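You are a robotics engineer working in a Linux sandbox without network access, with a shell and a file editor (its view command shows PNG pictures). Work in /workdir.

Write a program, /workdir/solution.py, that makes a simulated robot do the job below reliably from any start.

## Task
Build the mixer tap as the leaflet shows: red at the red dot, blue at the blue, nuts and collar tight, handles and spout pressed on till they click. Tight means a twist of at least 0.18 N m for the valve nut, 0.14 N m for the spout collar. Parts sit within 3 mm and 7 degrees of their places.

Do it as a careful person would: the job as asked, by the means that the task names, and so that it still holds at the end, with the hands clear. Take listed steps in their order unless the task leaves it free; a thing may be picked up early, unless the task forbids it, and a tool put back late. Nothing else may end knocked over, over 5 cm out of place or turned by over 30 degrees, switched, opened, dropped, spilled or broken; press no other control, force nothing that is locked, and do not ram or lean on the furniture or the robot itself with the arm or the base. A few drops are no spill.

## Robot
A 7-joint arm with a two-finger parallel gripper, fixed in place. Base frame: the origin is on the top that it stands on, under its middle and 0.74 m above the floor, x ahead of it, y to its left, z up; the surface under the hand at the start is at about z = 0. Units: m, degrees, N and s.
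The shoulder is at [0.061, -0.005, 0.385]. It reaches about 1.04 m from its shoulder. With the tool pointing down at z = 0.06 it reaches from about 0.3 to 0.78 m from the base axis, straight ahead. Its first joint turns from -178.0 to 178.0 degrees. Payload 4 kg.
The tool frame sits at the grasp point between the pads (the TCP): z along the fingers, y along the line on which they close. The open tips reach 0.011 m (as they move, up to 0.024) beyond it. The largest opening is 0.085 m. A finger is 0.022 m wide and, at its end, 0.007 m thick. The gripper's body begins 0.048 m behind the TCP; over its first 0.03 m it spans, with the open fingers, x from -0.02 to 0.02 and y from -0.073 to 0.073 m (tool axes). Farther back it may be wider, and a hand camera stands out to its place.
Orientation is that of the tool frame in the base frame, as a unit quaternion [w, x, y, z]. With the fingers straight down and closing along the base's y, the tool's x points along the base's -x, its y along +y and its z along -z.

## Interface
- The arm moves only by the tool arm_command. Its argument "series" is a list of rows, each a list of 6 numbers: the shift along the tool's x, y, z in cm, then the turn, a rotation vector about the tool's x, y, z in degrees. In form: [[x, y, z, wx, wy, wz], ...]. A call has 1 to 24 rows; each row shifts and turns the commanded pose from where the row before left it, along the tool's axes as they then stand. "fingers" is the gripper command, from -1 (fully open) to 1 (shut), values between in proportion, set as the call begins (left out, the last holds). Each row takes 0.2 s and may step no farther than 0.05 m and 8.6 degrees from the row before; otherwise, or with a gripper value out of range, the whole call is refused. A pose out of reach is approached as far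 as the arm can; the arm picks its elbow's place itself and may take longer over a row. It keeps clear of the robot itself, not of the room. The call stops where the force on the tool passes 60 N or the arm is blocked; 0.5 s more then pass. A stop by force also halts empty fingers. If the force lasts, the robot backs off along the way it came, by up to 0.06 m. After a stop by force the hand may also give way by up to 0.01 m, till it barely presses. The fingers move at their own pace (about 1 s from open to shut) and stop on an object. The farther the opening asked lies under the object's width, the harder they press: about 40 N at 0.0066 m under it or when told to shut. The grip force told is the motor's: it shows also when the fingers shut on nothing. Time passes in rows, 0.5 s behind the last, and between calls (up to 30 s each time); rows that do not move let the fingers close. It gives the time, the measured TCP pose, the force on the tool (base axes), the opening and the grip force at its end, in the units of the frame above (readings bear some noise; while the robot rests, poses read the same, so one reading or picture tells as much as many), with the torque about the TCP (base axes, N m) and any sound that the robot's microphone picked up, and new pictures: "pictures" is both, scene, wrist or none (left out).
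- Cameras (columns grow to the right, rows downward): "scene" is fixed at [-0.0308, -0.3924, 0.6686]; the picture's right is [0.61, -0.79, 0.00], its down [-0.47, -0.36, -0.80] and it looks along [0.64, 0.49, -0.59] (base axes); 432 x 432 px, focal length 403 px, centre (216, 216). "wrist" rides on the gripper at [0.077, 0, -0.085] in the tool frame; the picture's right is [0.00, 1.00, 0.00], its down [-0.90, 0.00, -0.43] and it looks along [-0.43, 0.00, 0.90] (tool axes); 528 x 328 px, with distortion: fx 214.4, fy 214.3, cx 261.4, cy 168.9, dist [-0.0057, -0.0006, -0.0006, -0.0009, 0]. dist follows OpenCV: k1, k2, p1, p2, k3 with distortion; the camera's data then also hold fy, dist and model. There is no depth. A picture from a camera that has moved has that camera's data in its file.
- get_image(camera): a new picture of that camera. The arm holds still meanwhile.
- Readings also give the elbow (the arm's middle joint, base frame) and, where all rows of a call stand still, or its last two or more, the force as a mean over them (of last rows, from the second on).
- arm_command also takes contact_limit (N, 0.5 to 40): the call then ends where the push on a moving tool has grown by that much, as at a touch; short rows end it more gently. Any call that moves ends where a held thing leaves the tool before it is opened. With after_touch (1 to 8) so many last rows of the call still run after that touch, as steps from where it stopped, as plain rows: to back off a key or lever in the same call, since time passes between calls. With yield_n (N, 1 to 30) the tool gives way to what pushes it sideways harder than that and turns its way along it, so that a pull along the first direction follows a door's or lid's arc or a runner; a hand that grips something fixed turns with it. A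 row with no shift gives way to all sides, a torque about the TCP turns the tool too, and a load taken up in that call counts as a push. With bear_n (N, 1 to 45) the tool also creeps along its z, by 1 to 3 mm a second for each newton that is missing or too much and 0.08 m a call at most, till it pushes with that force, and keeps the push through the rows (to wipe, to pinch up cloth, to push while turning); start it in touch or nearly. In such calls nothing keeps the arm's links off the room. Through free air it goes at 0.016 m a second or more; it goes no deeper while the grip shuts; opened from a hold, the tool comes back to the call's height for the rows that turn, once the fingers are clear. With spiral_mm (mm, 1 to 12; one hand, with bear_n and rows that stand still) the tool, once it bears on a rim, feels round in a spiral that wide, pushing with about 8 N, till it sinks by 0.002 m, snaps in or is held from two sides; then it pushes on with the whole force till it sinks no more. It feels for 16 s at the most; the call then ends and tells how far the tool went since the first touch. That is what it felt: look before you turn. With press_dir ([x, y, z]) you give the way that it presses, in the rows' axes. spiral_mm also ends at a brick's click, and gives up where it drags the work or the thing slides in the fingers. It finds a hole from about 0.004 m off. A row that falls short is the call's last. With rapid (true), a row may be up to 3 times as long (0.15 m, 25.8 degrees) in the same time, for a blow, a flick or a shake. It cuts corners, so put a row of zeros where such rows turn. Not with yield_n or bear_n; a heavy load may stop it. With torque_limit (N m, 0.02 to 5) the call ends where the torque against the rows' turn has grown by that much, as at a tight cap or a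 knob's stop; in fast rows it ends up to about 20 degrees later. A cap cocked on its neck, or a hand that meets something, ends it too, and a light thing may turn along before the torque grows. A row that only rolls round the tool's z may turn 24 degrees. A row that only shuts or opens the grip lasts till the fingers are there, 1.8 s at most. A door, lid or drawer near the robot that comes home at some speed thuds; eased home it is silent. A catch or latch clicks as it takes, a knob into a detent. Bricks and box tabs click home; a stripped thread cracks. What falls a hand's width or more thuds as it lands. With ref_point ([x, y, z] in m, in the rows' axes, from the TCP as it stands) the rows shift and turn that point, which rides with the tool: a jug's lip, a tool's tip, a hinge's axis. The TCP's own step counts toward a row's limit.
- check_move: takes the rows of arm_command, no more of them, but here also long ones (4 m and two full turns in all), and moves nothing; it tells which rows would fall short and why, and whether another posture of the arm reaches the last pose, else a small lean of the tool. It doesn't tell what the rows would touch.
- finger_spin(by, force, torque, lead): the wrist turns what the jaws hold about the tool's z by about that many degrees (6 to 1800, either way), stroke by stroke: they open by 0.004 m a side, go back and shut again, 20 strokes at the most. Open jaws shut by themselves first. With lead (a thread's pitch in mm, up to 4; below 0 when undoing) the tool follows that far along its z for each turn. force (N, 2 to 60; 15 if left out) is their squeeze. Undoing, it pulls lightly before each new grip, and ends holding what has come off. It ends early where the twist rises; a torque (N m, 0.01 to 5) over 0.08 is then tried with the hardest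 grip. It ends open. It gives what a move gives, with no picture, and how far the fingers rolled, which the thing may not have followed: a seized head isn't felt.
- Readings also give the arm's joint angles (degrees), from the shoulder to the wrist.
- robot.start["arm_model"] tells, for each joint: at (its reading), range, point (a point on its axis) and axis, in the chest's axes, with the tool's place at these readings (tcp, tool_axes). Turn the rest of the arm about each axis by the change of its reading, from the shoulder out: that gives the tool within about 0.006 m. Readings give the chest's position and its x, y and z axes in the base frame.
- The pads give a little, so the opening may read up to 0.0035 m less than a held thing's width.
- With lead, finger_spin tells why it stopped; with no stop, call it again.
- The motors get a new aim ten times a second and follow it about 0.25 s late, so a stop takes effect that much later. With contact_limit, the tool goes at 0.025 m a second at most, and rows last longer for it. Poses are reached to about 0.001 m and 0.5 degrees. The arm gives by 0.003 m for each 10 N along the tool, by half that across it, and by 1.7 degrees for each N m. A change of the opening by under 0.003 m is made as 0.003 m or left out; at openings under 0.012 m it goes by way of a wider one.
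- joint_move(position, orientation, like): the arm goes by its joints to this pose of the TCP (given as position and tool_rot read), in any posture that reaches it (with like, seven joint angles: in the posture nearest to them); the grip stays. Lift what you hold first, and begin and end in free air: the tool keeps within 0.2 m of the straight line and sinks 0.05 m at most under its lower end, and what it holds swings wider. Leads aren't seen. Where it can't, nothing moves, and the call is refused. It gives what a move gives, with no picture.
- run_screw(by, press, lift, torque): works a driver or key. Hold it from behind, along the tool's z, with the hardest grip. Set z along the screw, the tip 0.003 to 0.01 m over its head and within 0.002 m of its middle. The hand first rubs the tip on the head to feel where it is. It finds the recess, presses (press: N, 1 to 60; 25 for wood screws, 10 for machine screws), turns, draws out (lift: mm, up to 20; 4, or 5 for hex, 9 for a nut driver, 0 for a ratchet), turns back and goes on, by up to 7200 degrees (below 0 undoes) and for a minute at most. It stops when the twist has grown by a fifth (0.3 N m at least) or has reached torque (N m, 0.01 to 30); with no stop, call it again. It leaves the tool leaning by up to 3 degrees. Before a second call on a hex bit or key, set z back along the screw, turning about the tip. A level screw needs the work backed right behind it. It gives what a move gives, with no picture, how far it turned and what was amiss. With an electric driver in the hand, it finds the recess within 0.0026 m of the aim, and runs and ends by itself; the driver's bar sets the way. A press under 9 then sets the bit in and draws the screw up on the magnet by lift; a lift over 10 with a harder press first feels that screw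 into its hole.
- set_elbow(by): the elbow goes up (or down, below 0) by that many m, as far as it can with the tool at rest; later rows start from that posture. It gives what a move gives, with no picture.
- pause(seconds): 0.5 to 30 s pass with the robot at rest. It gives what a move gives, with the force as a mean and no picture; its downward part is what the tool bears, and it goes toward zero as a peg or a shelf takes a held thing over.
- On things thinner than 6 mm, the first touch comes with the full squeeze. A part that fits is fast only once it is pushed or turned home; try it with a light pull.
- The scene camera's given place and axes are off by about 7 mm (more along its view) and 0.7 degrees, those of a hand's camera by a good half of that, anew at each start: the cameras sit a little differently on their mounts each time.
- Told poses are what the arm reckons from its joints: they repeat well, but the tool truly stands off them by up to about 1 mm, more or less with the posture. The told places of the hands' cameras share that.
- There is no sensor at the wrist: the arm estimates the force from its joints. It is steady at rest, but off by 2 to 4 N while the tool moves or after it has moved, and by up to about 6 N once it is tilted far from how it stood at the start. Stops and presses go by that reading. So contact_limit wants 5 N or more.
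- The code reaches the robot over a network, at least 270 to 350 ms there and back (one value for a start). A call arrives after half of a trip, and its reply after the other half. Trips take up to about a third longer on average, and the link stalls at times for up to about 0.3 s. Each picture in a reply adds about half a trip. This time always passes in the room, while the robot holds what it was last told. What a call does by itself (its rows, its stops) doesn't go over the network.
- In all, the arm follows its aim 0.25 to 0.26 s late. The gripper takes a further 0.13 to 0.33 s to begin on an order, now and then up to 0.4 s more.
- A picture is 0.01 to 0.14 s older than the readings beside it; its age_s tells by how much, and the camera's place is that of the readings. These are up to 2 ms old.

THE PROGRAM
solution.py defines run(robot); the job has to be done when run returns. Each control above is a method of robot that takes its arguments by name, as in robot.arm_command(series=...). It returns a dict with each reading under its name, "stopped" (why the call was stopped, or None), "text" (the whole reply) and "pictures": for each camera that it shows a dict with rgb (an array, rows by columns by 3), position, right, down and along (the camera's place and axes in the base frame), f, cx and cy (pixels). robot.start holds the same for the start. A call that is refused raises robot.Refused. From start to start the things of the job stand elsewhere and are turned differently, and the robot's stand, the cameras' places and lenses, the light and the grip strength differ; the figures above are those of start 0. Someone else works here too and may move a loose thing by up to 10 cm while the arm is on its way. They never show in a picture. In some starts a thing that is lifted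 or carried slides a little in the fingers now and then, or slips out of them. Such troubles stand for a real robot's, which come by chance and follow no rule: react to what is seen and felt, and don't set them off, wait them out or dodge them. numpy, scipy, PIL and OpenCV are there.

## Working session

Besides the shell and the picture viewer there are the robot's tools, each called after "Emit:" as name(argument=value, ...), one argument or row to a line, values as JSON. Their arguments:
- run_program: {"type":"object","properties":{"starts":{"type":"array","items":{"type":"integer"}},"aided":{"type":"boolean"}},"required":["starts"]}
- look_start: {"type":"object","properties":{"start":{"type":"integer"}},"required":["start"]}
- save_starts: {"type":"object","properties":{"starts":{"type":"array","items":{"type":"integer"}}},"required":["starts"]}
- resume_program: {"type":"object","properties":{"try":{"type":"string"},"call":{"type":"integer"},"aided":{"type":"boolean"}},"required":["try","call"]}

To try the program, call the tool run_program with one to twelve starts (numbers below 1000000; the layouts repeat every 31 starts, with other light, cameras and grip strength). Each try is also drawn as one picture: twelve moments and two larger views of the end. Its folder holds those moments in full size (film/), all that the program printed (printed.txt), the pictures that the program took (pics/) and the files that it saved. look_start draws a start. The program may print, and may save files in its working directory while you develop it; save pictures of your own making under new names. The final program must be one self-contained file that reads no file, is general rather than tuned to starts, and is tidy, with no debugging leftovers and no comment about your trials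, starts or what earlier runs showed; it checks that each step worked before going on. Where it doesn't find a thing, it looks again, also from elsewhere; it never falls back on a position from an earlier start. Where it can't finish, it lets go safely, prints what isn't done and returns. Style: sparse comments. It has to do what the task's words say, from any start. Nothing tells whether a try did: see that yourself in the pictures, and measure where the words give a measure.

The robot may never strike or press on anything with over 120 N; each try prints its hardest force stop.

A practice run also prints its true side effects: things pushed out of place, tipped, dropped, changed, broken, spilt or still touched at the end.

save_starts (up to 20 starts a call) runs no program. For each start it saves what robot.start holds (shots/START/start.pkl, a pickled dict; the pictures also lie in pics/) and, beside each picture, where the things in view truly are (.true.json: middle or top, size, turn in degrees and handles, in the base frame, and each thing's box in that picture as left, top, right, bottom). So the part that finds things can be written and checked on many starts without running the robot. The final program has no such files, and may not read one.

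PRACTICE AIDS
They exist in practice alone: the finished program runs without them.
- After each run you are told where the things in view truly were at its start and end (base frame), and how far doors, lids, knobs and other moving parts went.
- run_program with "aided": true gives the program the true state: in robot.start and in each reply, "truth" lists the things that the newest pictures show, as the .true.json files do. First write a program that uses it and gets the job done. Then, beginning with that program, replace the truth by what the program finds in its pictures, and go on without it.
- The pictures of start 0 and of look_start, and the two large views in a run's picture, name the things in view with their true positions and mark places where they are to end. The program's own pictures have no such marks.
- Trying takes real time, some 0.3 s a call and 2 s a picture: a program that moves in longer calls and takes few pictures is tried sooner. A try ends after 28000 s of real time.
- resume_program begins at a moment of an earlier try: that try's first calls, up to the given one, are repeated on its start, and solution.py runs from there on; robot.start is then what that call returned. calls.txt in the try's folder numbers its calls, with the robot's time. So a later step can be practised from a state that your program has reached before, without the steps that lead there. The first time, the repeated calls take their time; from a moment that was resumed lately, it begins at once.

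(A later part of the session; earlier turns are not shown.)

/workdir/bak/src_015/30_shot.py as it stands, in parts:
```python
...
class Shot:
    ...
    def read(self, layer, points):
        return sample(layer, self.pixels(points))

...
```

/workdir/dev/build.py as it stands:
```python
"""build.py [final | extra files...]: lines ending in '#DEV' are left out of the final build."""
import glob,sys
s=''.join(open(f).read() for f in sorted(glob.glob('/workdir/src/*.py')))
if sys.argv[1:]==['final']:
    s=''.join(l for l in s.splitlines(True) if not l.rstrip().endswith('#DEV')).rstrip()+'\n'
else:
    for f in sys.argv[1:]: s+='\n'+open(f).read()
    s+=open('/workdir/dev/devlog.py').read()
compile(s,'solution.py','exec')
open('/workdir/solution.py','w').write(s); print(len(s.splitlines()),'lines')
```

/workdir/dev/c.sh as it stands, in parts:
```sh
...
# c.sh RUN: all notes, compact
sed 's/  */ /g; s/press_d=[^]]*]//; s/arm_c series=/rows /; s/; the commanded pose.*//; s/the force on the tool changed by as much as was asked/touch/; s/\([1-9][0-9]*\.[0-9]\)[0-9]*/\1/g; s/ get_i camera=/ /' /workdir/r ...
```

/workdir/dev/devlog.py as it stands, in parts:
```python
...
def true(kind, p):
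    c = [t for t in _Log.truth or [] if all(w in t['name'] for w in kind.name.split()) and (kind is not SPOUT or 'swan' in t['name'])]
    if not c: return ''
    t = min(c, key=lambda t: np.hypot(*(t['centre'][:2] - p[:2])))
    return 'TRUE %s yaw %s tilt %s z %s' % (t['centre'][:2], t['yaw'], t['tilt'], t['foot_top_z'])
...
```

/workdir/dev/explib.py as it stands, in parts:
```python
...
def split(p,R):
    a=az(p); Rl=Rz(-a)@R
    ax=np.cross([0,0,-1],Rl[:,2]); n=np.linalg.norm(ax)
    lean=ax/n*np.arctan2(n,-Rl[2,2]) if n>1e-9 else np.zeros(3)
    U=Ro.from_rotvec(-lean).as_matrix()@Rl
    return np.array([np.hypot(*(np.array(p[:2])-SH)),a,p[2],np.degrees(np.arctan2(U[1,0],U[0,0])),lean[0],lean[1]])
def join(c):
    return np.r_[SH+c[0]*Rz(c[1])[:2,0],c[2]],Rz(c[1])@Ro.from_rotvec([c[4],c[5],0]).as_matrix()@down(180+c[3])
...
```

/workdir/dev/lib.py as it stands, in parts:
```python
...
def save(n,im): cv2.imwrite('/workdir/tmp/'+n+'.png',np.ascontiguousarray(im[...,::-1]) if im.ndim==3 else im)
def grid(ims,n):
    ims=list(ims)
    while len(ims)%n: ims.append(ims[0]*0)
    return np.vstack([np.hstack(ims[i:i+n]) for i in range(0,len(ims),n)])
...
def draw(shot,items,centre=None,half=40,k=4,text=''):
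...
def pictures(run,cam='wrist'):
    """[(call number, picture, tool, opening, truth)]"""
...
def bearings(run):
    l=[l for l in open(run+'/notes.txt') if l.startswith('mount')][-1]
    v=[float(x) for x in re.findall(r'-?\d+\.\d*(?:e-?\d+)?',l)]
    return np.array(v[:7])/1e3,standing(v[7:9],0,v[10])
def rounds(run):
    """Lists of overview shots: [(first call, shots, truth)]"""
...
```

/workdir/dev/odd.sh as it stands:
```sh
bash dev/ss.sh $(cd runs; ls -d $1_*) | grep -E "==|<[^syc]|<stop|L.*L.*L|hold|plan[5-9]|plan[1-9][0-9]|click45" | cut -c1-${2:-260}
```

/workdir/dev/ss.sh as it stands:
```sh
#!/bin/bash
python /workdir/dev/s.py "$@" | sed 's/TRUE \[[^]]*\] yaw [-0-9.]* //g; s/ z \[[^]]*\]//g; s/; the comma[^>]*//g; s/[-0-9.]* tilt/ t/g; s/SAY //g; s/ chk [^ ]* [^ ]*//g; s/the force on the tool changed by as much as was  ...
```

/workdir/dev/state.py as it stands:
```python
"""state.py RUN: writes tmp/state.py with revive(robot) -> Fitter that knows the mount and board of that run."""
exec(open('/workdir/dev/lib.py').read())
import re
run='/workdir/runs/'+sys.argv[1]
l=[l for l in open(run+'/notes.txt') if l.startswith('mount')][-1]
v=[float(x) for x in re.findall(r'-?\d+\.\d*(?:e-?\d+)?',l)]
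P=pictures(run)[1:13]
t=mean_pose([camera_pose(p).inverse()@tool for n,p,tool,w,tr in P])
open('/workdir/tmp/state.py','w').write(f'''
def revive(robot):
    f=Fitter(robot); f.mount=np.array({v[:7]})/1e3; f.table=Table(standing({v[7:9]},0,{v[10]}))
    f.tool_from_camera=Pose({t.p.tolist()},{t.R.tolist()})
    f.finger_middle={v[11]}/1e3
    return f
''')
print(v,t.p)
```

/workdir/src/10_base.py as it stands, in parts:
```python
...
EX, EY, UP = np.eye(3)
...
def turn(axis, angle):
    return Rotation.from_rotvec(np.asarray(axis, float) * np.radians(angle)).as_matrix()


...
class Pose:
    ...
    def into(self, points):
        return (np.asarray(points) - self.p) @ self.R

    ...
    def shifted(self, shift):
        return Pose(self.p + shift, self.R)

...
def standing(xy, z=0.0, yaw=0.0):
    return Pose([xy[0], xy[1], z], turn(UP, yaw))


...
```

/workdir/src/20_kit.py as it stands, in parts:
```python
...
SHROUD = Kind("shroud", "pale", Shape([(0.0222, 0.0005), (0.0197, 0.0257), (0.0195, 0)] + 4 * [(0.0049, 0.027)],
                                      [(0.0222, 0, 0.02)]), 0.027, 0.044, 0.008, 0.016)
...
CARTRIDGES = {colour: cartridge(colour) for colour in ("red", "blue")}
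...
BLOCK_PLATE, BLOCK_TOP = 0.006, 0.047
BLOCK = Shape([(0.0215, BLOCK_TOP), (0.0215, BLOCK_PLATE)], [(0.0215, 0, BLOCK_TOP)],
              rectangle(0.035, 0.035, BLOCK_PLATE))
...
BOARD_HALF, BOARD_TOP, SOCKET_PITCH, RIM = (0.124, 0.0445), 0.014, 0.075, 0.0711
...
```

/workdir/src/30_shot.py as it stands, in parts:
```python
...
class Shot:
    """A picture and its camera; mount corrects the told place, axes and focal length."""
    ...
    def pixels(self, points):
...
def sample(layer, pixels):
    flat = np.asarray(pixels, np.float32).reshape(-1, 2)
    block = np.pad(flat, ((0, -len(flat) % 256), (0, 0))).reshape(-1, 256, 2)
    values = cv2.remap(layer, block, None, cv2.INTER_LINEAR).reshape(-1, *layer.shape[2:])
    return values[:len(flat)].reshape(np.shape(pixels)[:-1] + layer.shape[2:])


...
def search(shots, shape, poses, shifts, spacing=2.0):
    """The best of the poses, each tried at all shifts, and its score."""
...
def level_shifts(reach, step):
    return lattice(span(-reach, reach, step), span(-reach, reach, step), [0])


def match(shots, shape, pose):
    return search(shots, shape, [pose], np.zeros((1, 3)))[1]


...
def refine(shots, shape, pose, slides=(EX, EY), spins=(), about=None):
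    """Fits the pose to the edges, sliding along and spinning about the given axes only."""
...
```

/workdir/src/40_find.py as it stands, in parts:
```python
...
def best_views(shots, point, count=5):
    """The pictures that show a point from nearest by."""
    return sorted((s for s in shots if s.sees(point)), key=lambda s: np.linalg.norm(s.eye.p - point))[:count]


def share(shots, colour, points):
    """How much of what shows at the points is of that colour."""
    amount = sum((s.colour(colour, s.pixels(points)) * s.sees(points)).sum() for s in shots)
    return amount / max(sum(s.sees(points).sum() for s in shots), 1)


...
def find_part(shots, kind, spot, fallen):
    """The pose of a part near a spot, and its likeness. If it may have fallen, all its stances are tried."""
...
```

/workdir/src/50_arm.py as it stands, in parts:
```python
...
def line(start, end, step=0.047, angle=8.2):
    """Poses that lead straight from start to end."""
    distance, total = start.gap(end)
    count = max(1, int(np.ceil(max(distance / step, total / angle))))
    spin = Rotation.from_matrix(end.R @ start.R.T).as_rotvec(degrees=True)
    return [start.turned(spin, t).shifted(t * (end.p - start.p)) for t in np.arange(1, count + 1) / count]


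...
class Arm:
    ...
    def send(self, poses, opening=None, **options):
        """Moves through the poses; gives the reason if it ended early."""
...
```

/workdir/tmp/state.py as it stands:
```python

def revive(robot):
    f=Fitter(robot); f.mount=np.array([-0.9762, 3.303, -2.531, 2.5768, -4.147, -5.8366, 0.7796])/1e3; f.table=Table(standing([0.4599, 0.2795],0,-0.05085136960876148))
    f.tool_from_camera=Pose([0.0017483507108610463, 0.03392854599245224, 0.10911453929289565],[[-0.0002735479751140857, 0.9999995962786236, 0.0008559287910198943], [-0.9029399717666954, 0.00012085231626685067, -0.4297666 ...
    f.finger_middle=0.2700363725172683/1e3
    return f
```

Emit:
run_program(
  starts=[72,73,74,75,76,77],
  aided=true,
)

```text
start 72: the program ran to its end; ended at 961 s after 541 calls; force stops 0; side effects: none; picture: runs/041_start72/film.png
truly, at the start (base frame, m): seat seal middle [0.577, 0.08, 0.007], turned -20.0 degrees; red cartridge middle [0.715, 0.123, 0.027], turned -49.0 degrees; valve shroud middle [0.429, 0.08, 0.014], turned -92.0 degrees; seat seal middle [0.614, -0.012, 0.007], turned -74.0 degrees; blue cartridge middle [0.327, 0.171, 0.027], turned -176.0 degrees; valve shroud middle [0.655, 0.069, 0.014], turned -32.0 degrees; spout bush middle [0.318, 0.112, 0.014], turned 32.0 degrees; valve nut middle [0.239, 0.14, 0.007], turned -96.0 degrees; red tap handle middle [0.476, 0.286, 0.014], turned -77.0 degrees; valve nut middle [0.824, 0.146, 0.007], turned 15.0 degrees; blue tap handle middle [0.813, 0.241, 0.014], turned -98.0 degrees; spout collar middle [0.533, 0.367, 0.007], turned 4.0 degrees; swan spout middle [0.609, 0.289, 0.089], turned -96.0 degrees
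truly, at the end (base frame, m): valve shroud middle [0.635, 0.18, 0.074], turned -82.0 degrees; valve shroud middle [0.486, 0.18, 0.074], turned -22.0 degrees; red tap handle middle [0.485, 0.18, 0.104], turned -90.0 degrees; blue tap handle middle [0.634, 0.18, 0.104], turned -90.0 degrees; spout collar middle [0.56, 0.18, 0.071], turned -26.0 degrees; swan spout middle [0.56, 0.134, 0.129], turned -1.0 degrees; spout block middle [0.657, 0.284, 0.024], turned -6.0 degrees; leaflet middle [0.574, 0.507, 0.133], turned 1.0 degrees
The tap is built.

start 73: the program ran to its end; ended at 1146 s after 630 calls; force stops 0; side effects: none; picture: runs/041_start73/film.png
truly, at the start (base frame, m): seat seal middle [0.507, 0.084, 0.007], turned 99.0 degrees; red cartridge middle [0.571, 0.097, 0.027], turned -32.0 degrees; valve shroud middle [0.422, 0.098, 0.014], turned 65.0 degrees; seat seal middle [0.737, 0.193, 0.007], turned 173.0 degrees; blue cartridge middle [0.662, 0.056, 0.027], turned -118.0 degrees; valve shroud middle [0.833, 0.223, 0.014], turned -77.0 degrees; spout bush middle [0.554, 0.142, 0.014], turned 86.0 degrees; valve nut middle [0.267, 0.201, 0.007], turned 45.0 degrees; red tap handle middle [0.299, 0.301, 0.014], turned -63.0 degrees; valve nut middle [0.815, 0.111, 0.007], turned -148.0 degrees; blue tap handle middle [0.723, 0.314, 0.014], turned 120.0 degrees; spout collar middle [0.5, 0.333, 0.007], turned 4.0 degrees; swan spout middle [0.557, 0.337, 0.089], turned -86.0 degrees
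truly, at the end (base frame, m): valve shroud middle [0.486, 0.23, 0.074], turned 63.0 degrees; valve shroud middle [0.636, 0.23, 0.074], turned -58.0 degrees; red tap handle middle [0.485, 0.23, 0.104], turned -90.0 degrees; blue tap handle middle [0.635, 0.23, 0.104], turned -179.0 degrees; spout collar middle [0.56, 0.23, 0.071], turned -76.0 degrees; swan spout middle [0.56, 0.184, 0.129], turned 0.0 degrees; spout block middle [0.604, 0.341, 0.024], turned 1.0 degrees; leaflet middle [0.634, 0.524, 0.133], turned 3.0 degrees
Trying the nut again: the nut does not find its seat.
Trying the shroud again: stopped in row 3: the held thing left the tool; the commanded pose is now the measured one.
The tap is built.

start 74: the program ran to its end; ended at 1018 s after 592 calls; force stops 0; side effects: none; picture: runs/041_start74/film.png
truly, at the start (base frame, m): seat seal middle [0.331, 0.377, 0.007], turned -132.0 degrees; red cartridge middle [0.687, 0.236, 0.027], turned -37.0 degrees; valve shroud middle [0.206, 0.046, 0.014], turned -162.0 degrees; seat seal middle [0.6, 0.622, 0.007], turned 33.0 degrees; blue cartridge middle [0.448, 0.1, 0.027], turned 144.0 degrees; valve shroud middle [0.649, 0.503, 0.014], turned -94.0 degrees; spout bush middle [0.585, 0.244, 0.014], turned -175.0 degrees; valve nut middle [0.326, 0.107, 0.007], turned 24.0 degrees; red tap handle middle [0.24, 0.147, 0.014], turned 117.0 degrees; valve nut middle [0.638, 0.379, 0.007], turned 138.0 degrees; blue tap handle middle [0.533, 0.549, 0.014], turned 74.0 degrees; spout collar middle [0.311, 0.269, 0.007], turned 174.0 degrees; swan spout middle [0.422, 0.383, 0.089], turned -20.0 degrees; spout block middle [0.438, 0.427, 0.024], turned 70.0 degrees;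 leaflet middle [0.264, 0.531, 0.133], turned 42.0 degrees
truly, at the end (base frame, m): valve shroud middle [0.499, 0.329, 0.074], turned -134.0 degrees; valve shroud middle [0.393, 0.223, 0.074], turned -102.0 degrees; red tap handle middle [0.393, 0.222, 0.104], turned 45.0 degrees; blue tap handle middle [0.498, 0.328, 0.104], turned 44.0 degrees; spout collar middle [0.445, 0.276, 0.071], turned -152.0 degrees; swan spout middle [0.478, 0.244, 0.129], turned 46.0 degrees; spout block middle [0.437, 0.428, 0.024], turned 70.0 degrees; leaflet middle [0.264, 0.531, 0.133], turned 42.0 degrees
Trying the shroud again: stopped in row 13: the held thing left the tool; the commanded pose is now the measured one.
The tap is built.

start 75: the program ran to its end; ended at 1036 s after 553 calls; force stops 0; side effects: none; picture: runs/041_start75/film.png
truly, at the start (base frame, m): seat seal middle [0.401, 0.642, 0.007], turned -148.0 degrees; red cartridge middle [-0.074, 0.289, 0.027], turned -103.0 degrees; valve shroud middle [0.131, 0.568, 0.014], turned 54.0 degrees; seat seal middle [0.384, 0.487, 0.007], turned -47.0 degrees; blue cartridge middle [0.493, 0.622, 0.027], turned -142.0 degrees; valve shroud middle [0.049, 0.528, 0.014], turned -138.0 degrees; spout bush middle [0.272, 0.592, 0.014], turned -120.0 degrees; valve nut middle [0.206, 0.751, 0.007], turned 71.0 degrees; red tap handle middle [0.457, 0.532, 0.014], turned 180.0 degrees; valve nut middle [0.08, 0.437, 0.007], turned 10.0 degrees; blue tap handle middle [0.099, 0.343, 0.014], turned -32.0 degrees; spout collar middle [0.292, 0.39, 0.007], turned -140.0 degrees; swan spout middle [0.248, 0.353, 0.089], turned 130.0 degrees; leaflet middle [0.433, 0.247, 0.133], turned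 -134.0 degrees; spout block middle [0.212, 0.322, 0.024], turned -140.0 degrees
truly, at the end (base frame, m): red cartridge middle [0.315, 0.556, 0.081], turned -149.0 degrees; valve shroud middle [0.131, 0.568, 0.014], turned 54.0 degrees; blue cartridge middle [0.209, 0.45, 0.081], turned -128.0 degrees; valve shroud middle [0.049, 0.528, 0.014], turned -138.0 degrees; spout bush middle [0.262, 0.501, 0.061], turned 162.0 degrees; valve nut middle [0.209, 0.449, 0.071], turned 34.0 degrees; red tap handle middle [0.457, 0.532, 0.014], turned 180.0 degrees; valve nut middle [0.315, 0.555, 0.071], turned -34.0 degrees; blue tap handle middle [0.099, 0.343, 0.014], turned -32.0 degrees; spout collar middle [0.292, 0.39, 0.007], turned -140.0 degrees; swan spout middle [0.248, 0.353, 0.089], turned 130.0 degrees; spout block middle [0.212, 0.322, 0.024], turned -140.0 degrees; leaflet middle [0.433, 0.247, 0.133], turned -134.0 degrees
Trying the collar again: the spout is not where it was.
Trying the collar again: the spout is not where it was.
Trying the collar again: the spout is not where it was.
Trying the collar again: the spout is not where it was.
Trying the collar again: the spout is not where it was.
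Trying the collar again: the spout is not where it was.
Trying the collar again: the spout is not where it was.
Stopped: the spout is not where it was. Not done: collar, shroud, shroud, red handle, blue handle, spout.

start 76: the program ran to its end; ended at 1201 s after 677 calls; force stops 0; side effects: none; picture: runs/041_start76/film.png
truly, at the start (base frame, m): seat seal middle [0.273, 0.281, 0.007], turned -127.0 degrees; red cartridge middle [0.782, 0.134, 0.027], turned 20.0 degrees; valve shroud middle [0.294, -0.013, 0.014], turned -161.0 degrees; seat seal middle [0.664, 0.184, 0.007], turned 133.0 degrees; blue cartridge middle [0.495, 0.145, 0.027], turned -59.0 degrees; valve shroud middle [0.574, 0.121, 0.014], turned 88.0 degrees; spout bush middle [0.144, 0.277, 0.014], turned 69.0 degrees; valve nut middle [0.219, 0.066, 0.007], turned -114.0 degrees; red tap handle middle [0.389, 0.383, 0.014], turned -169.0 degrees; valve nut middle [0.661, -0.018, 0.007], turned 84.0 degrees; blue tap handle middle [0.748, 0.214, 0.014], turned 101.0 degrees; spout collar middle [0.444, 0.297, 0.007], turned 169.0 degrees; swan spout middle [0.525, 0.356, 0.089], turned -91.0 degrees; leaflet middle [0.453, 0.544, 0.133], turned -1.0 degrees
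truly, at the end (base frame, m): valve shroud middle [0.535, 0.23, 0.074], turned -126.0 degrees; valve shroud middle [0.385, 0.23, 0.074], turned 118.0 degrees; red tap handle middle [0.385, 0.23, 0.104], turned -180.0 degrees; blue tap handle middle [0.534, 0.23, 0.104], turned 90.0 degrees; spout collar middle [0.46, 0.23, 0.071], turned -76.0 degrees; swan spout middle [0.46, 0.184, 0.129], turned 0.0 degrees; spout block middle [0.573, 0.354, 0.024], turned -3.0 degrees; leaflet middle [0.453, 0.544, 0.133], turned -1.0 degrees
Trying the red cartridge again: stopped in row 10: the held thing left the tool; the commanded pose is now the measured one.
Trying the shroud again: stopped in row 4: the held thing left the tool; the commanded pose is now the measured one.
Trying the shroud again: stopped in row 4: the held thing left the tool; the commanded pose is now the measured one.
Trying the shroud again: stopped in row 4: the held thing left the tool; the commanded pose is now the measured one.
The tap is built.

start 77: the program ran to its end; ended at 1037 s after 570 calls; force stops 0; side effects: none; picture: runs/041_start77/film.png
truly, at the start (base frame, m): seat seal middle [0.586, 0.244, 0.007], turned 158.0 degrees; red cartridge middle [0.327, 0.203, 0.027], turned 176.0 degrees; valve shroud middle [0.708, 0.296, 0.014], turned -130.0 degrees; seat seal middle [0.316, -0.042, 0.007], turned -129.0 degrees; blue cartridge middle [0.648, 0.186, 0.027], turned -147.0 degrees; valve shroud middle [0.254, 0.03, 0.014], turned 74.0 degrees; spout bush middle [0.814, 0.129, 0.014], turned 147.0 degrees; valve nut middle [0.646, 0.26, 0.007], turned 67.0 degrees; red tap handle middle [0.635, 0.053, 0.014], turned 96.0 degrees; valve nut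 middle [0.206, -0.231, 0.007], turned -117.0 degrees; blue tap handle middle [0.318, -0.157, 0.014], turned 85.0 degrees; spout collar middle [0.57, -0.007, 0.007], turned -129.0 degrees; swan spout middle [0.534, -0.052, 0.089], turned 141.0 degrees; spout block middle [0.505, -0.089, 0.024], turned -129.0 degrees
truly, at the end (base frame, m): valve shroud middle [0.421, 0.025, 0.074], turned -142.0 degrees; valve shroud middle [0.527, 0.131, 0.074], turned 79.0 degrees; red tap handle middle [0.527, 0.131, 0.104], turned 137.0 degrees; blue tap handle middle [0.421, 0.025, 0.104], turned 135.0 degrees; spout collar middle [0.474, 0.078, 0.071], turned -115.0 degrees; swan spout middle [0.442, 0.11, 0.129], turned -135.0 degrees; spout block middle [0.506, -0.089, 0.024], turned -132.0 degrees; leaflet middle [0.697, -0.169, 0.133], turned -135.0 degrees
Trying the blue handle again: stopped in row 14: the held thing left the tool; the commanded pose is now the measured one.
Trying the spout again: the spout is not where it was.
The tap is built.
```

```bash
cd /workdir; bash dev/odd.sh 041 230; grep -h "^sight spout" runs/041_start75/notes.txt runs/041_start77/notes.txt | cut -c1-150; cat runs/0[234]*/notes.txt | grep "^sight spout.* 0.006 " | sed 's/ TRUE.*//' | awk '{print $NF}' | sort -n | tr '\n' ' '
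cat > tmp/bl.py <<'EOF'
exec(open('/workdir/dev/lib.py').read())
R=[]
for r in sorted(glob.glob('/workdir/runs/03[679]_*')+glob.glob('/workdir/runs/025_*')+glob.glob('/workdir/runs/041_*')):
    mount,board=bearings(r)
    L=open(r+'/notes.txt').read().splitlines()
    ns={}; blk=None
    for i,l in enumerate(L):
        if l.startswith('block '): blk=l
        if l.startswith('sight spout') and ' 0.006 ' in l.split(']')[0]+' ': ns[int(L[i-1].split()[0][1:])]=l
    for n,p,t,w,tr in pictures(r):
        if n in ns:
            T={x['name']:x for x in tr}
            R.append((r[-11:],n,p,mount,t,w,ns[n],T.get('spout block'),T.get('swan spout')))
pickle.dump(R,open('/workdir/tmp/blk.pkl','wb'))
ims=[]
for name,n,p,m,t,w,l,B,S in R:
    sc=float(l.split(' TRUE')[0].split()[-1])
    if B and sc<0.42 and not (name.endswith('75') and len(ims) and ims[-1][1]==name):
        s=Shot(p,m,t,w); pose=standing(B['centre'],0,B['yaw']); ims.append((draw(s,[(BLOCK,pose)],pose.p+0.03*UP,65,2,'%s %.2f'%(name,sc)),name))
save('a',grid([i for i,_ in ims[:10]],5))
EOF
python tmp/bl.py
```

```text
== 041_start72
== 041_start73
nut: T T L3.9 L3.8 L5.7 L3.9 L7.3 L3.9 L7.4 L4.2 L7.5 L4.1 L7.6 L5.4 L4.0 L3.8 L7.5 L5.3 <the nut does not find its seat> <close 0 ] yaw  t 0> <close 0 01] yaw  t 0> T L0.3sssssssssss(-.02)s(.57)s(.60)
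shroud: T <stopped in row 3: the held thing left the tool> <close 0 11] yaw  t 0> T L0.0
spout: T L26.6 L27.0 L-0.8 <yaw 0.8 0.74  0.181] yaw -1.0 til> click32 <cpu 50>
== 041_start74
shroud: T <stopped in row 13: the held thing left the tool> <close 0 ] yaw  t 0> T L-0.1
red hand: T T L-0.1 click45
== 041_start75
blue car: T hold(0.24,0.39@0) T L-0.6
bush: plan5.7/5.4 T T L-0.8
collar: <swing -60.0 0.073 0.000 0.000 lean 0> <the spout is not where it was> <close 0 ] yaw  t 0> <swing -60.0 0.072 0.000 0.000 lean 0> <the spout is not where it was> <close 0 ] yaw  t 0> <swing -60.0 0.072 0.000 0.000 lean 0>
== 041_start76
red cart: T hold(0.21,0.46@0) #88heard: thud | stopped in row 1 <stopped in row 10: the held thing left the tool> <close 90  yaw  t 90> plan4.1 T T L-0.2
shroud: T <stopped in row 4: the held thing left the tool> T <stopped in row 4: the held thing left the tool> T <stopped in row 4: the held thing left the tool> T T L0.3
== 041_start77
nut: T L2.4 L2.7 L2.5 L4.8 L1.6ssssss(.10)s(.56)s(.51)
blue han: T #450heard: thud | stopped in row 1 <stopped in row 14: the held thing left the tool> plan5.7 T plan3.2 T L14.6 L0.0 click20
spout: <the spout is not where it was> T L-0.9 <yaw 0.0 0.46 .112] yaw -134.0 til> click20 <cpu 41>
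sight spout [0.2113 0.3209 0.006 ] [-1.2782 -0.9037  0.    ] 40 0.29 TRUE [0.248, 0.353] yaw 130.0 tilt 1 z [0.006, 0.173]
sight spout [0.2112 0.3214 0.006 ] [-0.9496 -0.805   0.    ] 40 0.26 TRUE [0.248, 0.353] yaw 130.0 tilt 1 z [0.006, 0.173]
sight spout [0.2112 0.321  0.006 ] [-0.8764 -1.277   0.    ] 40 0.27 TRUE [0.248, 0.353] yaw 130.0 tilt 1 z [0.006, 0.173]
sight spout [0.2113 0.3211 0.006 ] [-1.09   -1.2468  0.    ] 40 0.27 TRUE [0.248, 0.353] yaw 130.0 tilt 1 z [0.006, 0.173]
sight spout [0.2106 0.3218 0.006 ] [-1.5205 -0.5558  0.    ] 40 0.26 TRUE [0.248, 0.353] yaw 130.0 tilt 1 z [0.006, 0.173]
sight spout [0.2111 0.3212 0.006 ] [-1.1662 -1.2529  0.    ] 40 0.26 TRUE [0.248, 0.353] yaw 130.0 tilt 1 z [0.006, 0.173]
sight spout [0.2117 0.3208 0.006 ] [-0.4257 -1.7862  0.    ] 40 0.29 TRUE [0.248, 0.353] yaw 130.0 tilt 1 z [0.006, 0.173]
sight spout [0.2113 0.3214 0.006 ] [-0.932  -0.9127  0.    ] 40 0.27 TRUE [0.248, 0.353] yaw 130.0 tilt 1 z [0.006, 0.173]
sight spout [ 0.5046 -0.0894  0.006 ] [-0.944  -0.2049  0.    ] 51 0.3 TRUE [0.534, -0.052] yaw 141.0 tilt 1 z [0.006, 0.173]
sight spout [ 0.5059 -0.0904  0.006 ] [-0.0945  0.5625  0.    ] -8 0.3 TRUE [0.552, -0.096] yaw 82.0 tilt 1 z [0.007, 0.172]
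sight spout [ 0.5056 -0.0903  0.006 ] [-0.0147  0.8627  0.    ] -8 0.32 TRUE [0.552, -0.096] yaw 82.0 tilt 1 z [0.007, 0.172]
0.26 0.26 0.26 0.27 0.27 0.27 0.29 0.29 0.3 0.3 0.31 0.31 0.31 0.32 0.34 0.35 0.35 0.36 0.36 0.37 0.37 0.38 0.38 0.38 0.39 0.39 0.39 0.4 0.4 0.41 0.41 0.41 0.41 0.41 0.41 0.41 0.41 0.42 0.42 0.42 0.43 0.43 0.43 0.44 0.44 0.45 0.45 0.45 0.45 0.46 0.46 0.46 0.46 0.47 0.47 0.47 0.48 0.48 0.49 0.49 0.49 0.5 0.5 0.5 0.51 0.51 0.51 0.52 0.52 0.52 0.52 0.52 0.52 0.52 0.52 0.53 0.54 0.54 Traceback (most recent call last):
  File "/workdir/tmp/bl.py", line 10, in <module>
    for n,p,t,w,tr in pictures(r):
                      ~~~~~~~~^^^
  File "<string>", line 31, in pictures
  File "<string>", line 24, in records
FileNotFoundError: [Errno 2] No such file or directory: '/workdir/runs/025_start53/log.pkl'
```

View /workdir/tmp/a.png

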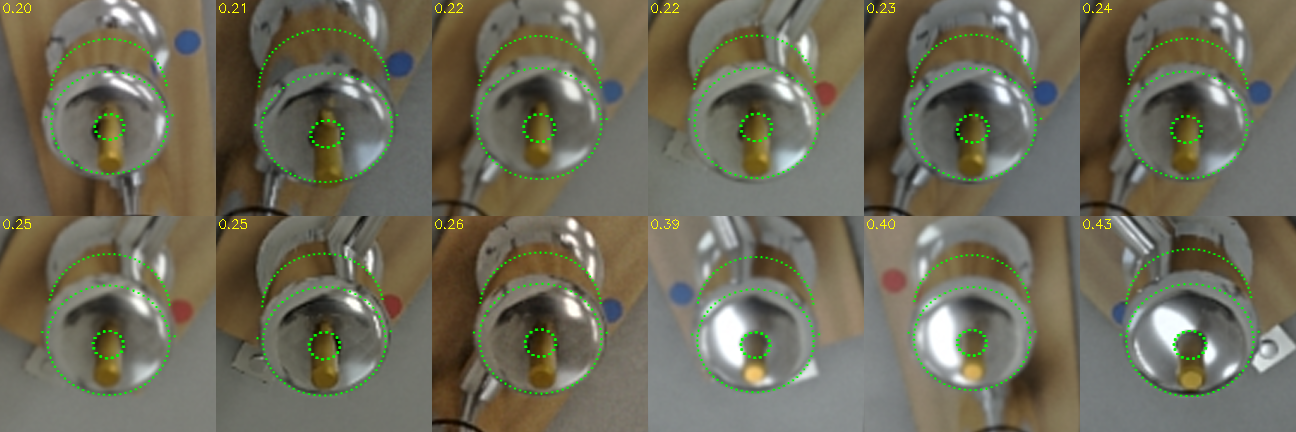

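```bash
cd /workdir && ls runs/*/log.pkl | wc -l; sed -i "s#^for r in sorted(glob.*#for r in sorted(x[:-8] for x in glob.glob('/workdir/runs/0[234]*/log.pkl') if x.split('/')[3][:3] in ('025','036','037','039','041')):#" tmp/bl.py && python tmp/bl.py
```

```text
87
```

View /workdir/tmp/a.png

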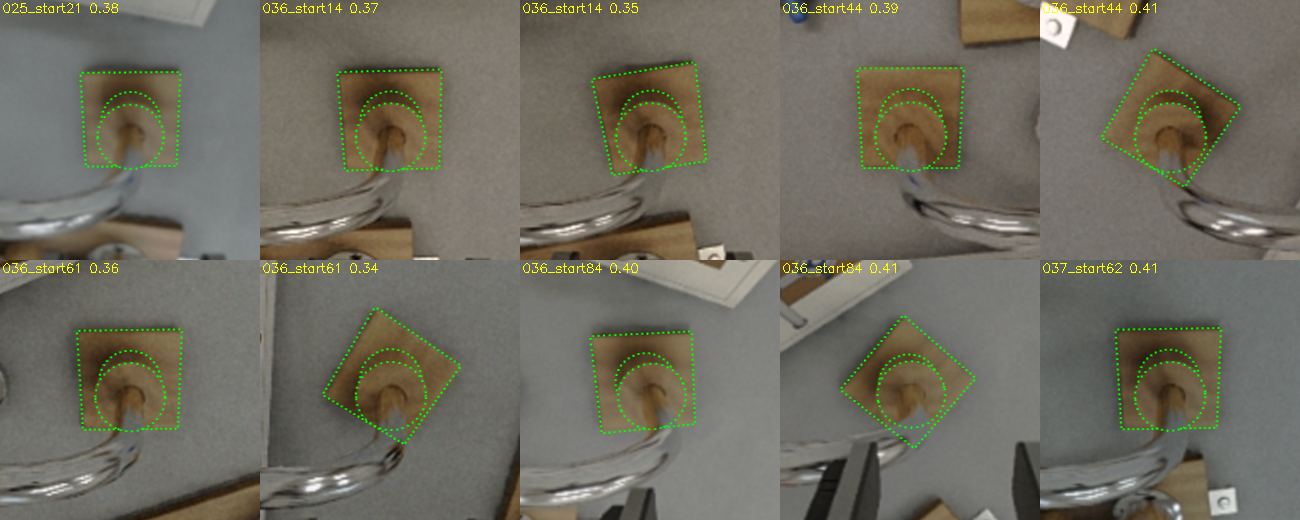

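```bash
cd /workdir && cat > tmp/sc.py <<'EOF'
import glob,re,collections,numpy as np
d=collections.defaultdict(list)
for f in sorted(glob.glob('runs/*/notes.txt')):
    if f[5:8] not in ('025','036','037','039','041','042','043','044','045','046'): continue
    first=True
    for l in open(f):
        w=l.split(); r=f[5:-10].replace('start','')
        if l.startswith('STEP'): first=False
        if l.startswith('sight'):
            k=l[6:l.index('[')].split()[-1]; d['sight '+k].append((float(l.split(' TRUE')[0].split()[-1]),r))
        elif l.startswith('found') and first: d['found '+l[6:l.index('[')].split()[-1]].append((float(w[-1]),r))
        elif l.startswith(('block','spout [','leaflet')) and first: d[w[0]].append((round(float(w[-1]),2),r))
        elif l.startswith('seal check'): d['seal clear'].append((float(w[2]),r)); d['seal black'].append((float(w[3]),r))
        elif l.startswith('check '): d['check '+l[6:l.index(' dz')].split()[-1]].append((float(re.search(r'(\S+)/',l)[1]),r))
        elif l.startswith('SAY yaw'): d['yaw'].append((float(w[3]),r))
for k,v in sorted(d.items()):
    v.sort(); print(k,len(v),'med',v[len(v)//2][0],' '.join('%s(%s)'%(a,b[4:]) for a,b in v[:6]))
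EOF
python tmp/sc.py
cat > tmp/bl2.py <<'EOF'
exec(open('/workdir/dev/lib.py').read())
R=pickle.load(open('/workdir/tmp/blk.pkl','rb')); o=[];bad=[]
rng=np.random.default_rng(0)
for name,n,p,m,t,w,l,B,S in R:
    if not B: continue
    s=[Shot(p,m,t,w)]; pose=standing(B['centre'],0,B['yaw'])
    for d,out in ((0,o),(0.025,bad),(0.05,bad),(0.09,bad)):
        g=pose.shifted(turn(UP,rng.uniform(0,360))@EX*d)
        f=refine(s,BLOCK,search(s,BLOCK,[g],level_shifts(0.012,0.001))[0])
        out.append((match(s,BLOCK,f),share(s,'wood',f.out(level_shifts(0.03,0.005)+BLOCK_PLATE*UP)),d,1e3*np.linalg.norm(f.p-pose.p)))
o=np.array(o);bad=np.array(bad); print(np.sort(o,0)[[0,1,2,len(o)//2,-2,-1]].T)
print(bad[np.argsort(-bad[:,0]*np.minimum(1,bad[:,1]/0.7))[:8]])
EOF
python tmp/bl2.py
```

```text
block 30 med 0.46 0.31(75) 0.33(74) 0.34(77) 0.37(44) 0.38(61) 0.38(69)
check bush 30 med 0.68 0.57(75) 0.58(77) 0.62(14) 0.62(66) 0.64(83) 0.65(44)
check cartridge 60 med 0.6 0.42(75) 0.46(14) 0.46(76) 0.5(61) 0.5(71) 0.51(44)
check collar 29 med 0.61 0.42(61) 0.46(70) 0.48(66) 0.5(76) 0.51(73) 0.52(68)
check handle 57 med 0.64 0.44(77) 0.49(72) 0.51(61) 0.53(61) 0.53(76) 0.54(68)
check nut 60 med 0.69 0.5(75) 0.53(75) 0.55(77) 0.57(44) 0.58(65) 0.58(77)
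check shroud 58 med 0.34 0.21(62) 0.22(43) 0.23(53) 0.23(63) 0.24(23) 0.24(63)
check spout 27 med 0.51 0.3(77) 0.34(44) 0.35(71) 0.37(61) 0.41(69) 0.41(74)
found bush 30 med 0.69 0.56(75) 0.6(61) 0.6(71) 0.61(76) 0.61(77) 0.62(65)
found cartridge 60 med 0.62 0.31(76) 0.45(21) 0.5(14) 0.51(75) 0.52(83) 0.53(67)
found collar 30 med 0.69 0.56(75) 0.57(66) 0.59(53) 0.59(44) 0.6(74) 0.61(72)
found handle 60 med 0.61 0.47(75) 0.48(77) 0.51(77) 0.52(71) 0.53(21) 0.53(23)
found nut 60 med 0.87 0.78(75) 0.79(77) 0.8(66) 0.81(75) 0.82(14) 0.82(44)
found seal 60 med 0.8 0.64(84) 0.69(53) 0.72(68) 0.75(75) 0.76(61) 0.76(66)
found shroud 60 med 0.64 0.49(76) 0.52(76) 0.54(14) 0.54(44) 0.54(69) 0.54(75)
leaflet 30 med 0.8 0.37(58) 0.69(73) 0.71(74) 0.72(61) 0.72(68) 0.73(77)
seal black 63 med 0.82 0.41(70) 0.55(77) 0.58(46) 0.62(70) 0.68(77) 0.7(46)
seal clear 63 med 0.81 0.66(75) 0.69(75) 0.7(14) 0.71(76) 0.72(14) 0.72(71)
sight bush 37 med 0.84 0.67(76) 0.69(77) 0.7(21) 0.72(75) 0.74(83) 0.75(58)
sight cartridge 77 med 0.73 0.47(69) 0.58(75) 0.58(75) 0.59(53) 0.59(84) 0.61(14)
sight collar 31 med 0.63 0.03(46) 0.49(72) 0.5(61) 0.5(65) 0.5(69) 0.51(66)
sight handle 70 med 0.75 0.33(77) 0.62(77) 0.63(65) 0.64(14) 0.64(77) 0.64(77)
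sight nut 101 med 0.85 0.24(63) 0.52(63) 0.64(66) 0.68(66) 0.7(63) 0.72(63)
sight seal 69 med 0.86 0.0(44) 0.7(75) 0.71(75) 0.78(66) 0.79(14) 0.79(44)
sight shroud 89 med 0.62 0.03(65) 0.39(68) 0.49(69) 0.5(74) 0.51(65) 0.51(76)
sight spout 66 med 0.41 0.26(75) 0.26(75) 0.26(75) 0.27(75) 0.27(75) 0.27(75)
spout 30 med 0.42 0.31(75) 0.34(44) 0.34(61) 0.34(77) 0.36(66) 0.36(74)
yaw 37 med 0.59 0.35(61) 0.38(61) 0.4(44) 0.45(71) 0.45(71) 0.46(77)
[[0.2567 0.2586 0.2625 0.4211 0.5448 0.5491]
 [0.6967 0.7364 0.7468 0.9142 0.9625 0.9658]
 [0.     0.     0.     0.     0.     0.    ]
 [0.0074 0.0726 0.1064 0.9406 1.8768 1.8912]]
[[ 0.3175  0.8388  0.025  10.5223]
 [ 0.2969  0.7848  0.025  14.0968]
 [ 0.2877  0.7437  0.025  11.9315]
 [ 0.2533  0.8123  0.025  12.5842]
 [ 0.2468  0.8428  0.025  14.94  ]
 [ 0.2453  0.7951  0.025  15.7279]
 [ 0.2409  0.8176  0.025  12.4044]
 [ 0.2276  0.7527  0.025  13.1464]]
```

```bash
cd /workdir && cat > tmp/se.py <<'EOF'
exec(open('/workdir/dev/lib.py').read())
R=[]
for r in sorted(x[:-8] for x in glob.glob('/workdir/runs/0[234]*/log.pkl') if x.split('/')[3][:3] in ('025','036','037','039','041')):
    mount,board=bearings(r)
    L=open(r+'/notes.txt').read().splitlines()
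    ns={int(L[i-1].split()[0][1:]) for i,l in enumerate(L) if l.startswith('seal check')}
    m=[i for i,l in enumerate(L) if l.startswith('mount')][0]
    first=int(L[m-1].split()[0][1:])
    for n,p,t,w,tr in pictures(r):
        x=board.into(t.p)
        if n in ns or (n<=first and t.p[2]<0.19 and abs(x[0])>0.05):
            R.append((r[-11:],n in ns,p,mount,t,w,board.out([np.sign(x[0])*SOCKET_PITCH,0,0])))
pickle.dump(R,open('/workdir/tmp/seal.pkl','wb'))
EOF
python tmp/se.py; cat > tmp/se2.py <<'EOF'
exec(open('/workdir/dev/lib.py').read())
R=pickle.load(open('/workdir/tmp/seal.pkl','rb')); O={True:[],False:[]}
for name,has,p,m,t,w,pl in R:
    s=Shot(p,m,t,w); mouth=standing(pl,RIM); b=share([s],'black',mouth.p+level_shifts(0.005,0.001))
    im=draw(s,[],mouth.p,27,3,'%s %.2f'%(name[-2:],b)); O[has].append((b,im))
for k in O: O[k].sort(key=lambda a:a[0]); print(k,np.round([a[0] for a in O[k]],2))
save('a',grid([a[1] for a in O[True][:7]+O[True][-1:]+O[False][-7:]+O[False][:1]],8))
EOF
python tmp/se2.py
```

```text
True [0.41 0.55 0.57 0.7  0.71 0.74 0.75 0.75 0.75 0.76 0.76 0.77 0.77 0.77 0.78 0.78 0.78 0.78 0.79 0.79 0.79 0.79 0.8  0.8  0.81 0.82 0.82 0.82 0.82 0.82 0.82 0.83 0.83 0.83 0.83 0.83 0.83 0.84 0.84
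 0.85 0.85 0.86 0.86 0.86 0.86 0.87 0.88 0.88 0.88 0.9  0.91 0.92 0.93 0.93 0.94 0.96 0.98 0.98 1.  ]
False [0.24 0.24 0.26 0.27 0.28 0.29 0.3  0.3  0.31 0.31 0.32 0.32 0.33 0.33 0.33 0.34 0.34 0.34 0.35 0.35 0.36 0.36 0.37 0.37 0.38 0.38 0.38 0.39 0.4  0.4  0.4  0.4  0.41 0.41 0.42 0.42 0.42 0.43 0.43
 0.43 0.44 0.44 0.44 0.44 0.46 0.46 0.46 0.47 0.47 0.47 0.48 0.48 0.49 0.49 0.56 0.56]
```

View /workdir/tmp/a.png

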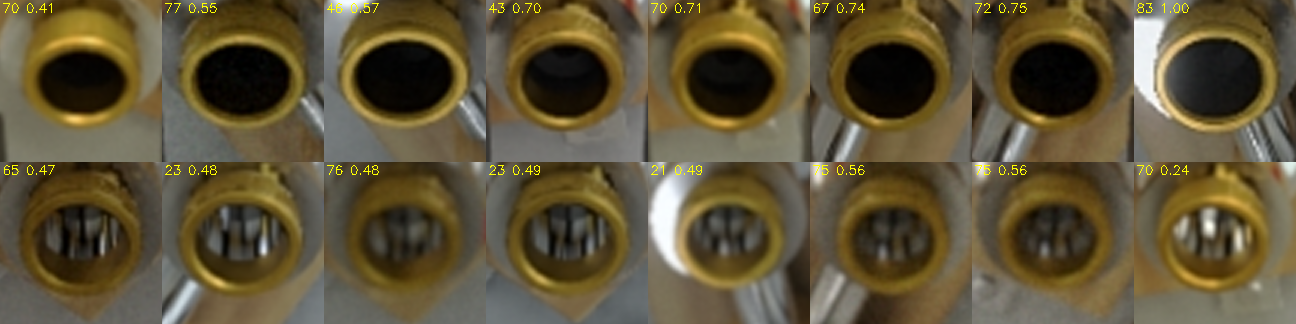

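```bash
cd /workdir && cat > tmp/se3.py <<'EOF'
exec(open('/workdir/dev/lib.py').read())
R=pickle.load(open('/workdir/tmp/seal.pkl','rb')); O={True:[],False:[]}
for name,has,p,m,t,w,pl in R:
    s=Shot(p,m,t,w); P=standing(pl,RIM).p+level_shifts(0.005,0.001)
    v=(sample(s.rgb,s.pixels(P))/s.grey).mean(1)
    a=np.linspace(0,6.28,40); rim=(sample(s.rgb,s.pixels(standing(pl,RIM).p+0.0123*np.c_[np.cos(a),np.sin(a),0*a]))/s.grey).mean(1)
    O[has].append((v.mean(),np.percentile(v,85),v.std(),np.percentile(v,85)/np.median(rim),sample(s.busy,s.pixels(P)).mean()))
for k in O: print(k); print(np.sort(O[k],0)[[0,1,2,3,28,-4,-3,-2,-1]].T.round(2))
EOF
python tmp/se3.py; grep -m14 "^found" runs/041_start76/notes.txt | cut -c1-70 | tail -5; grep -m1 -A1 "^leaflet" runs/025_start58/notes.txt
```

```text
True
[[0.01 0.02 0.02 0.02 0.03 0.1  0.1  0.13 0.23]
 [0.02 0.02 0.03 0.03 0.04 0.13 0.14 0.18 0.29]
 [0.01 0.01 0.01 0.01 0.01 0.03 0.03 0.05 0.06]
 [0.03 0.03 0.04 0.04 0.07 0.2  0.2  0.23 0.26]
 [0.04 0.04 0.05 0.05 0.07 0.23 0.25 0.29 0.32]]
False
[[0.38 0.38 0.4  0.41 0.48 0.54 0.55 0.56 0.56]
 [0.49 0.51 0.52 0.54 0.68 0.77 0.77 0.83 0.91]
 [0.12 0.12 0.12 0.13 0.23 0.32 0.33 0.34 0.34]
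 [0.56 0.57 0.57 0.6  1.08 1.24 1.24 1.31 1.56]
 [0.65 0.67 0.7  0.73 0.83 0.91 0.92 0.93 0.93]]
found shroud [ 0.2944 -0.0126  0.    ] 0 0 0.52
found shroud [0.5729 0.1216 0.    ] 0 0 0.49
found blue cartridge [0.4943 0.1456 0.    ] 0 0 0.31
found nut [ 0.6601 -0.0185  0.    ] 0 0 0.87
found nut [0.2185 0.0651 0.    ] 0 0 0.82
leaflet [0.5531 0.5748 0.    ] 0.36768504947914754
block [0.5668 0.3374 0.    ] 0.5056471927675219
```

```bash
cd /workdir && awk '/^STEP/{exit} /^found/' runs/041_start76/notes.txt | cut -c1-70 | tail -7; cat > tmp/c.py <<'EOF'
exec(open('/workdir/dev/lib.py').read())
ims=[]
for run,spot,kind in (('041_start76',[0.4943,0.1456,0],CARTRIDGES['blue']),('025_start21',[0.381,0.233,0],CARTRIDGES['blue'])):
    mount,board,rs=rounds(run); shots=[Shot(p,mount,t,w) for n,p,t,w,tr in rs[0]]
    spot=np.array(spot); V=best_views(shots,spot,4); pose,sc=find_part(V,kind,spot,False)
    print(pose.p,sc,match(V,kind.shape,pose),share(V,'blue',pose.out(kind.skin)))
    ims+=[draw(s,[],spot+0.02*UP,27,3) for s in V]
save('a',grid(ims,8))
EOF
python tmp/c.py
```

```text
found bush [0.142  0.2765 0.    ] 0 0 0.61
found blue handle [0.7464 0.2144 0.    ] 11 0 0.56
found red cartridge [0.7809 0.1338 0.    ] 0 0 0.56
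found red handle [0.3879 0.3825 0.    ] 11 0 0.54
found shroud [ 0.2944 -0.0126  0.    ] 0 0 0.52
found shroud [0.5729 0.1216 0.    ] 0 0 0.49
found blue cartridge [0.4943 0.1456 0.    ] 0 0 0.31
[0.4942 0.1454 0.    ] 0.31454879256561363 0.45792433017347434 0.20607037353515625
[0.3816 0.2317 0.    ] 0.446735746158272 0.5126544852845913 0.261425048828125
```

View /workdir/tmp/a.png

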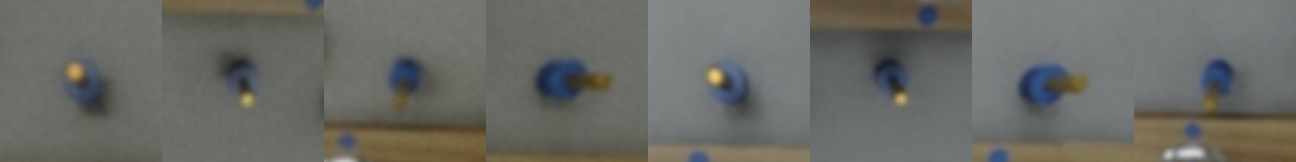

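```bash
cd /workdir && for r in 041_start76 041_start73 039_start68 037_start66 041_start74; do echo == $r; awk '/STEP shroud/{s=1} /STEP red h/{s=0} s' runs/$r/notes.txt | grep -v "get_i\|check series" | grep -B7 -A0 "^  #.*left the tool" | grep -E "^plan|in hand|left the|fingers=0.2" | sed 's/arm_c series=//; s/; the comm.*//; s/ j\[[^]]*\]//' | cut -c1-150; done
```

```text
== 041_start76
plan cost 2.8 gap 14.0 [ 0.2376 -3.1178  0.0298  3.1178 -0.8158 14.9778] [0.   0.   0.06]
  #473 1 fingers=0.247 844.0 [0.2965,-0.0126,0.0297] [-0.9,-0.1,0.1] 0.0441 44.8 tz -0.07 
in hand [ 4.2743  0.1988 29.5542] 0.0441
  #475 4 846.0 [0.297,-0.0124,0.0899] [-1.0,-0.2,-1.7] 0.0324 0.0 tz -0.27 stopped in row 4: the held thing left the tool
plan cost 2.8 gap 14.0 [ 0.2382 -7.8697  0.0298 -2.1303  0.5576 14.9896] [0.   0.   0.06]
  #508 1 fingers=0.247 903.7 [0.2948,-0.0315,0.0304] [-0.6,-2.0,1.7] 0.0435 44.3 tz -0.19 
in hand [ 5.3472  0.1478 29.7432] 0.0435
  #510 4 906.0 [0.2955,-0.0322,0.0906] [-1.4,-0.3,-1.6] 0.0321 0.0 tz -0.09 stopped in row 4: the held thing left the tool
plan cost 2.8 gap 14.0 [ 0.2353 -2.9368  0.0298  2.9368 -0.7685 14.9803] [0.   0.   0.06]
  #543 1 fingers=0.247 968.1 [0.2957,-0.0117,0.0298] [-0.2,-1.2,-0.5] 0.0435 45.0 tz -0.12 
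in hand [ 3.7086  0.2437 29.7783] 0.0435
  #545 4 970.1 [0.2952,-0.0119,0.0904] [-1.7,-1.2,-1.0] 0.0324 0.0 tz -0.2 stopped in row 4: the held thing left the tool
== 041_start73
  #477 1 fingers=0.247 868.6 [0.422,0.098,0.0299] [1.3,-2.4,1.7] 0.044 37.0 tz 0.22 
in hand [ 0.3816 -0.3221 29.8897] 0.044
plan cost 1.3 gap 12.3 [ 0.4838 28.3634  0.0899  1.887   0.0692 -0.0804] [0.   0.   0.06]
  #481 15 872.8 [0.4219,0.0985,0.1481] [2.2,-0.6,-1.1] 0.032 0.0 tz 0.1 stopped in row 3: the held thing left the tool
== 039_start68
  #489 1 fingers=0.247 943.3 [0.3969,0.3818,0.0308] [0.1,-0.8,2.6] 0.0435 41.0 tz -0.07 
in hand [-0.4301 -0.3749 30.7354] 0.0435
plan cost 1.3 gap 12.3 [ 0.6402 25.7884  0.0907  4.0873  0.0686 -0.3475] [0.   0.   0.06]
  #493 21 947.2 [0.3968,0.3801,0.0949] [0.2,-0.8,0.7] 0.0316 0.2 tz 0.07 stopped in row 1: the held thing left the tool
== 037_start66
  #620 1 fingers=0.247 1059.9 [0.745,0.2461,0.0298] [-1.5,-1.1,2.1] 0.0441 43.9 tz -0.02 
in hand [-2.0659  0.6368 30.0562] 0.0441
plan cost 1.3 gap 12.3 [ 0.5069 20.8427  0.0901 -0.8721  0.079  -5.005 ] [0.   0.   0.06]
  #624 18 1064.1 [0.7449,0.246,0.1577] [-1.2,-0.8,-0.5] 0.0319 0.1 tz -0.04 stopped in row 4: the held thing left the tool
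== 041_start74
  #416 1 fingers=0.247 717.4 [0.646,0.5021,0.0295] [0.9,-1.6,3.6] 0.044 39.8 tz 0.09 
in hand [-4.5391  0.1747 29.391 ] 0.044
plan cost 1.2 gap 14.0 [  0.5979  25.8228   0.0326   4.1772   1.0945 -14.9859] [0.   0.   0.06]
  #420 13 723.9 [0.6016,0.2723,0.0923] [0.4,-0.2,0.7] 0.0325 0.0 tz -0.05 stopped in row 13: the held thing left the tool
```

```bash
cd /workdir && awk '/STEP shroud/{n++} /STEP red h/{n=0} n==2' runs/041_start76/notes.txt | grep -v "get_i\|check series\|fingers=-1.0" | grep -E "^(plan|sight|in hand|found shroud|hold)|left the|fingers=0.2" | tail -12 | cut -c1-150; python dev/state.py 041_start76 && cat > tmp/exp2.py <<'EOF'
def run(robot):
    f=revive(robot); arm=f.arm; base=arm.aim
    def rep(tag):
        f.robot.get_image(camera='wrist'); print(tag,'w',arm.opening,'z %.4f'%arm.tool.p[2],true(SHROUD,arm.tool.p)[4:])
    rep('s')
    for k in range(6):
        stop=arm.send(line(arm.aim,arm.aim.shifted(0.01*UP),0.005)); rep(str(stop)[:30])
        if stop: break
    else:
        arm.send([arm.aim]*20); rep('wait')
EOF
python dev/build.py tmp/state.py tmp/exp2.py
```

```text
found shroud [0.2868 0.0006 0.    ] 0 0 0.53
plan cost 2.8 gap 14.0 [ 0.23    0.1421  0.0298 -0.1421  0.0372 15.    ] [0.   0.   0.06]
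sight shroud [0.286  0.0008 0.    ] [-0.7974  0.2078  0.    ] 0 0.59 TRUE [0.287, 0.001] yaw -156.0 tilt 0 z [0.0, 0.027]
  #578 arm_c series=1 fingers=0.247 1032.5 [0.2885,0.0005,0.0301] [-0.4,-1.9,0.8] 0.0441 44.8 tz 0.02 j[4,52,6,132,-26,12,26] 
in hand [ 5.5449  0.2132 29.6387] 0.0441
plan cost 1.2 gap 14.0 [ 0.5527 11.4565  0.0331  3.5435 -0.9276 14.9795] [0.   0.   0.06]
plan cost 1.2 gap 14.0 [ 0.5506 11.2597  0.0299  3.3584  0.     -0.    ] [0.   0.   0.06]
sight shroud [0.6008 0.1088 0.    ] [0.792  1.2939 0.    ] 15 0.51 TRUE [0.601, 0.108] yaw -142.0 tilt 0 z [0.0, 0.027]
  #591 arm_c series=1 fingers=0.247 1054.5 [0.6002,0.1085,0.0299] [-0.4,-0.3,0.4] 0.0441 45.2 tz -0.03 j[23,62,20,84,-29,40,25] 
in hand [ 0.2321  0.1961 29.2729] 0.0441
plan cost 1.3 gap 12.3 [ 0.5269 25.7808  0.0893  3.9117  0.0501  0.0396] [0.   0.   0.06]
hold [-0.6012 -0.7084  0.    ] 0.50 best 0.50 at 0 0.0441 [0.5351 0.2283 0.1149] TRUE [0.535, 0.229] yaw -126.0 tilt 0 z [0.115, 0.142]
[3.9898, 3.3911, -2.2503, -4.0577, 0.1601, -3.8772, -1.9589, 0.4597, 0.2292, 0.0, -0.09731850323472957, 0.18365576419550858] [0.0017 0.0339 0.1092]
1826 lines
```

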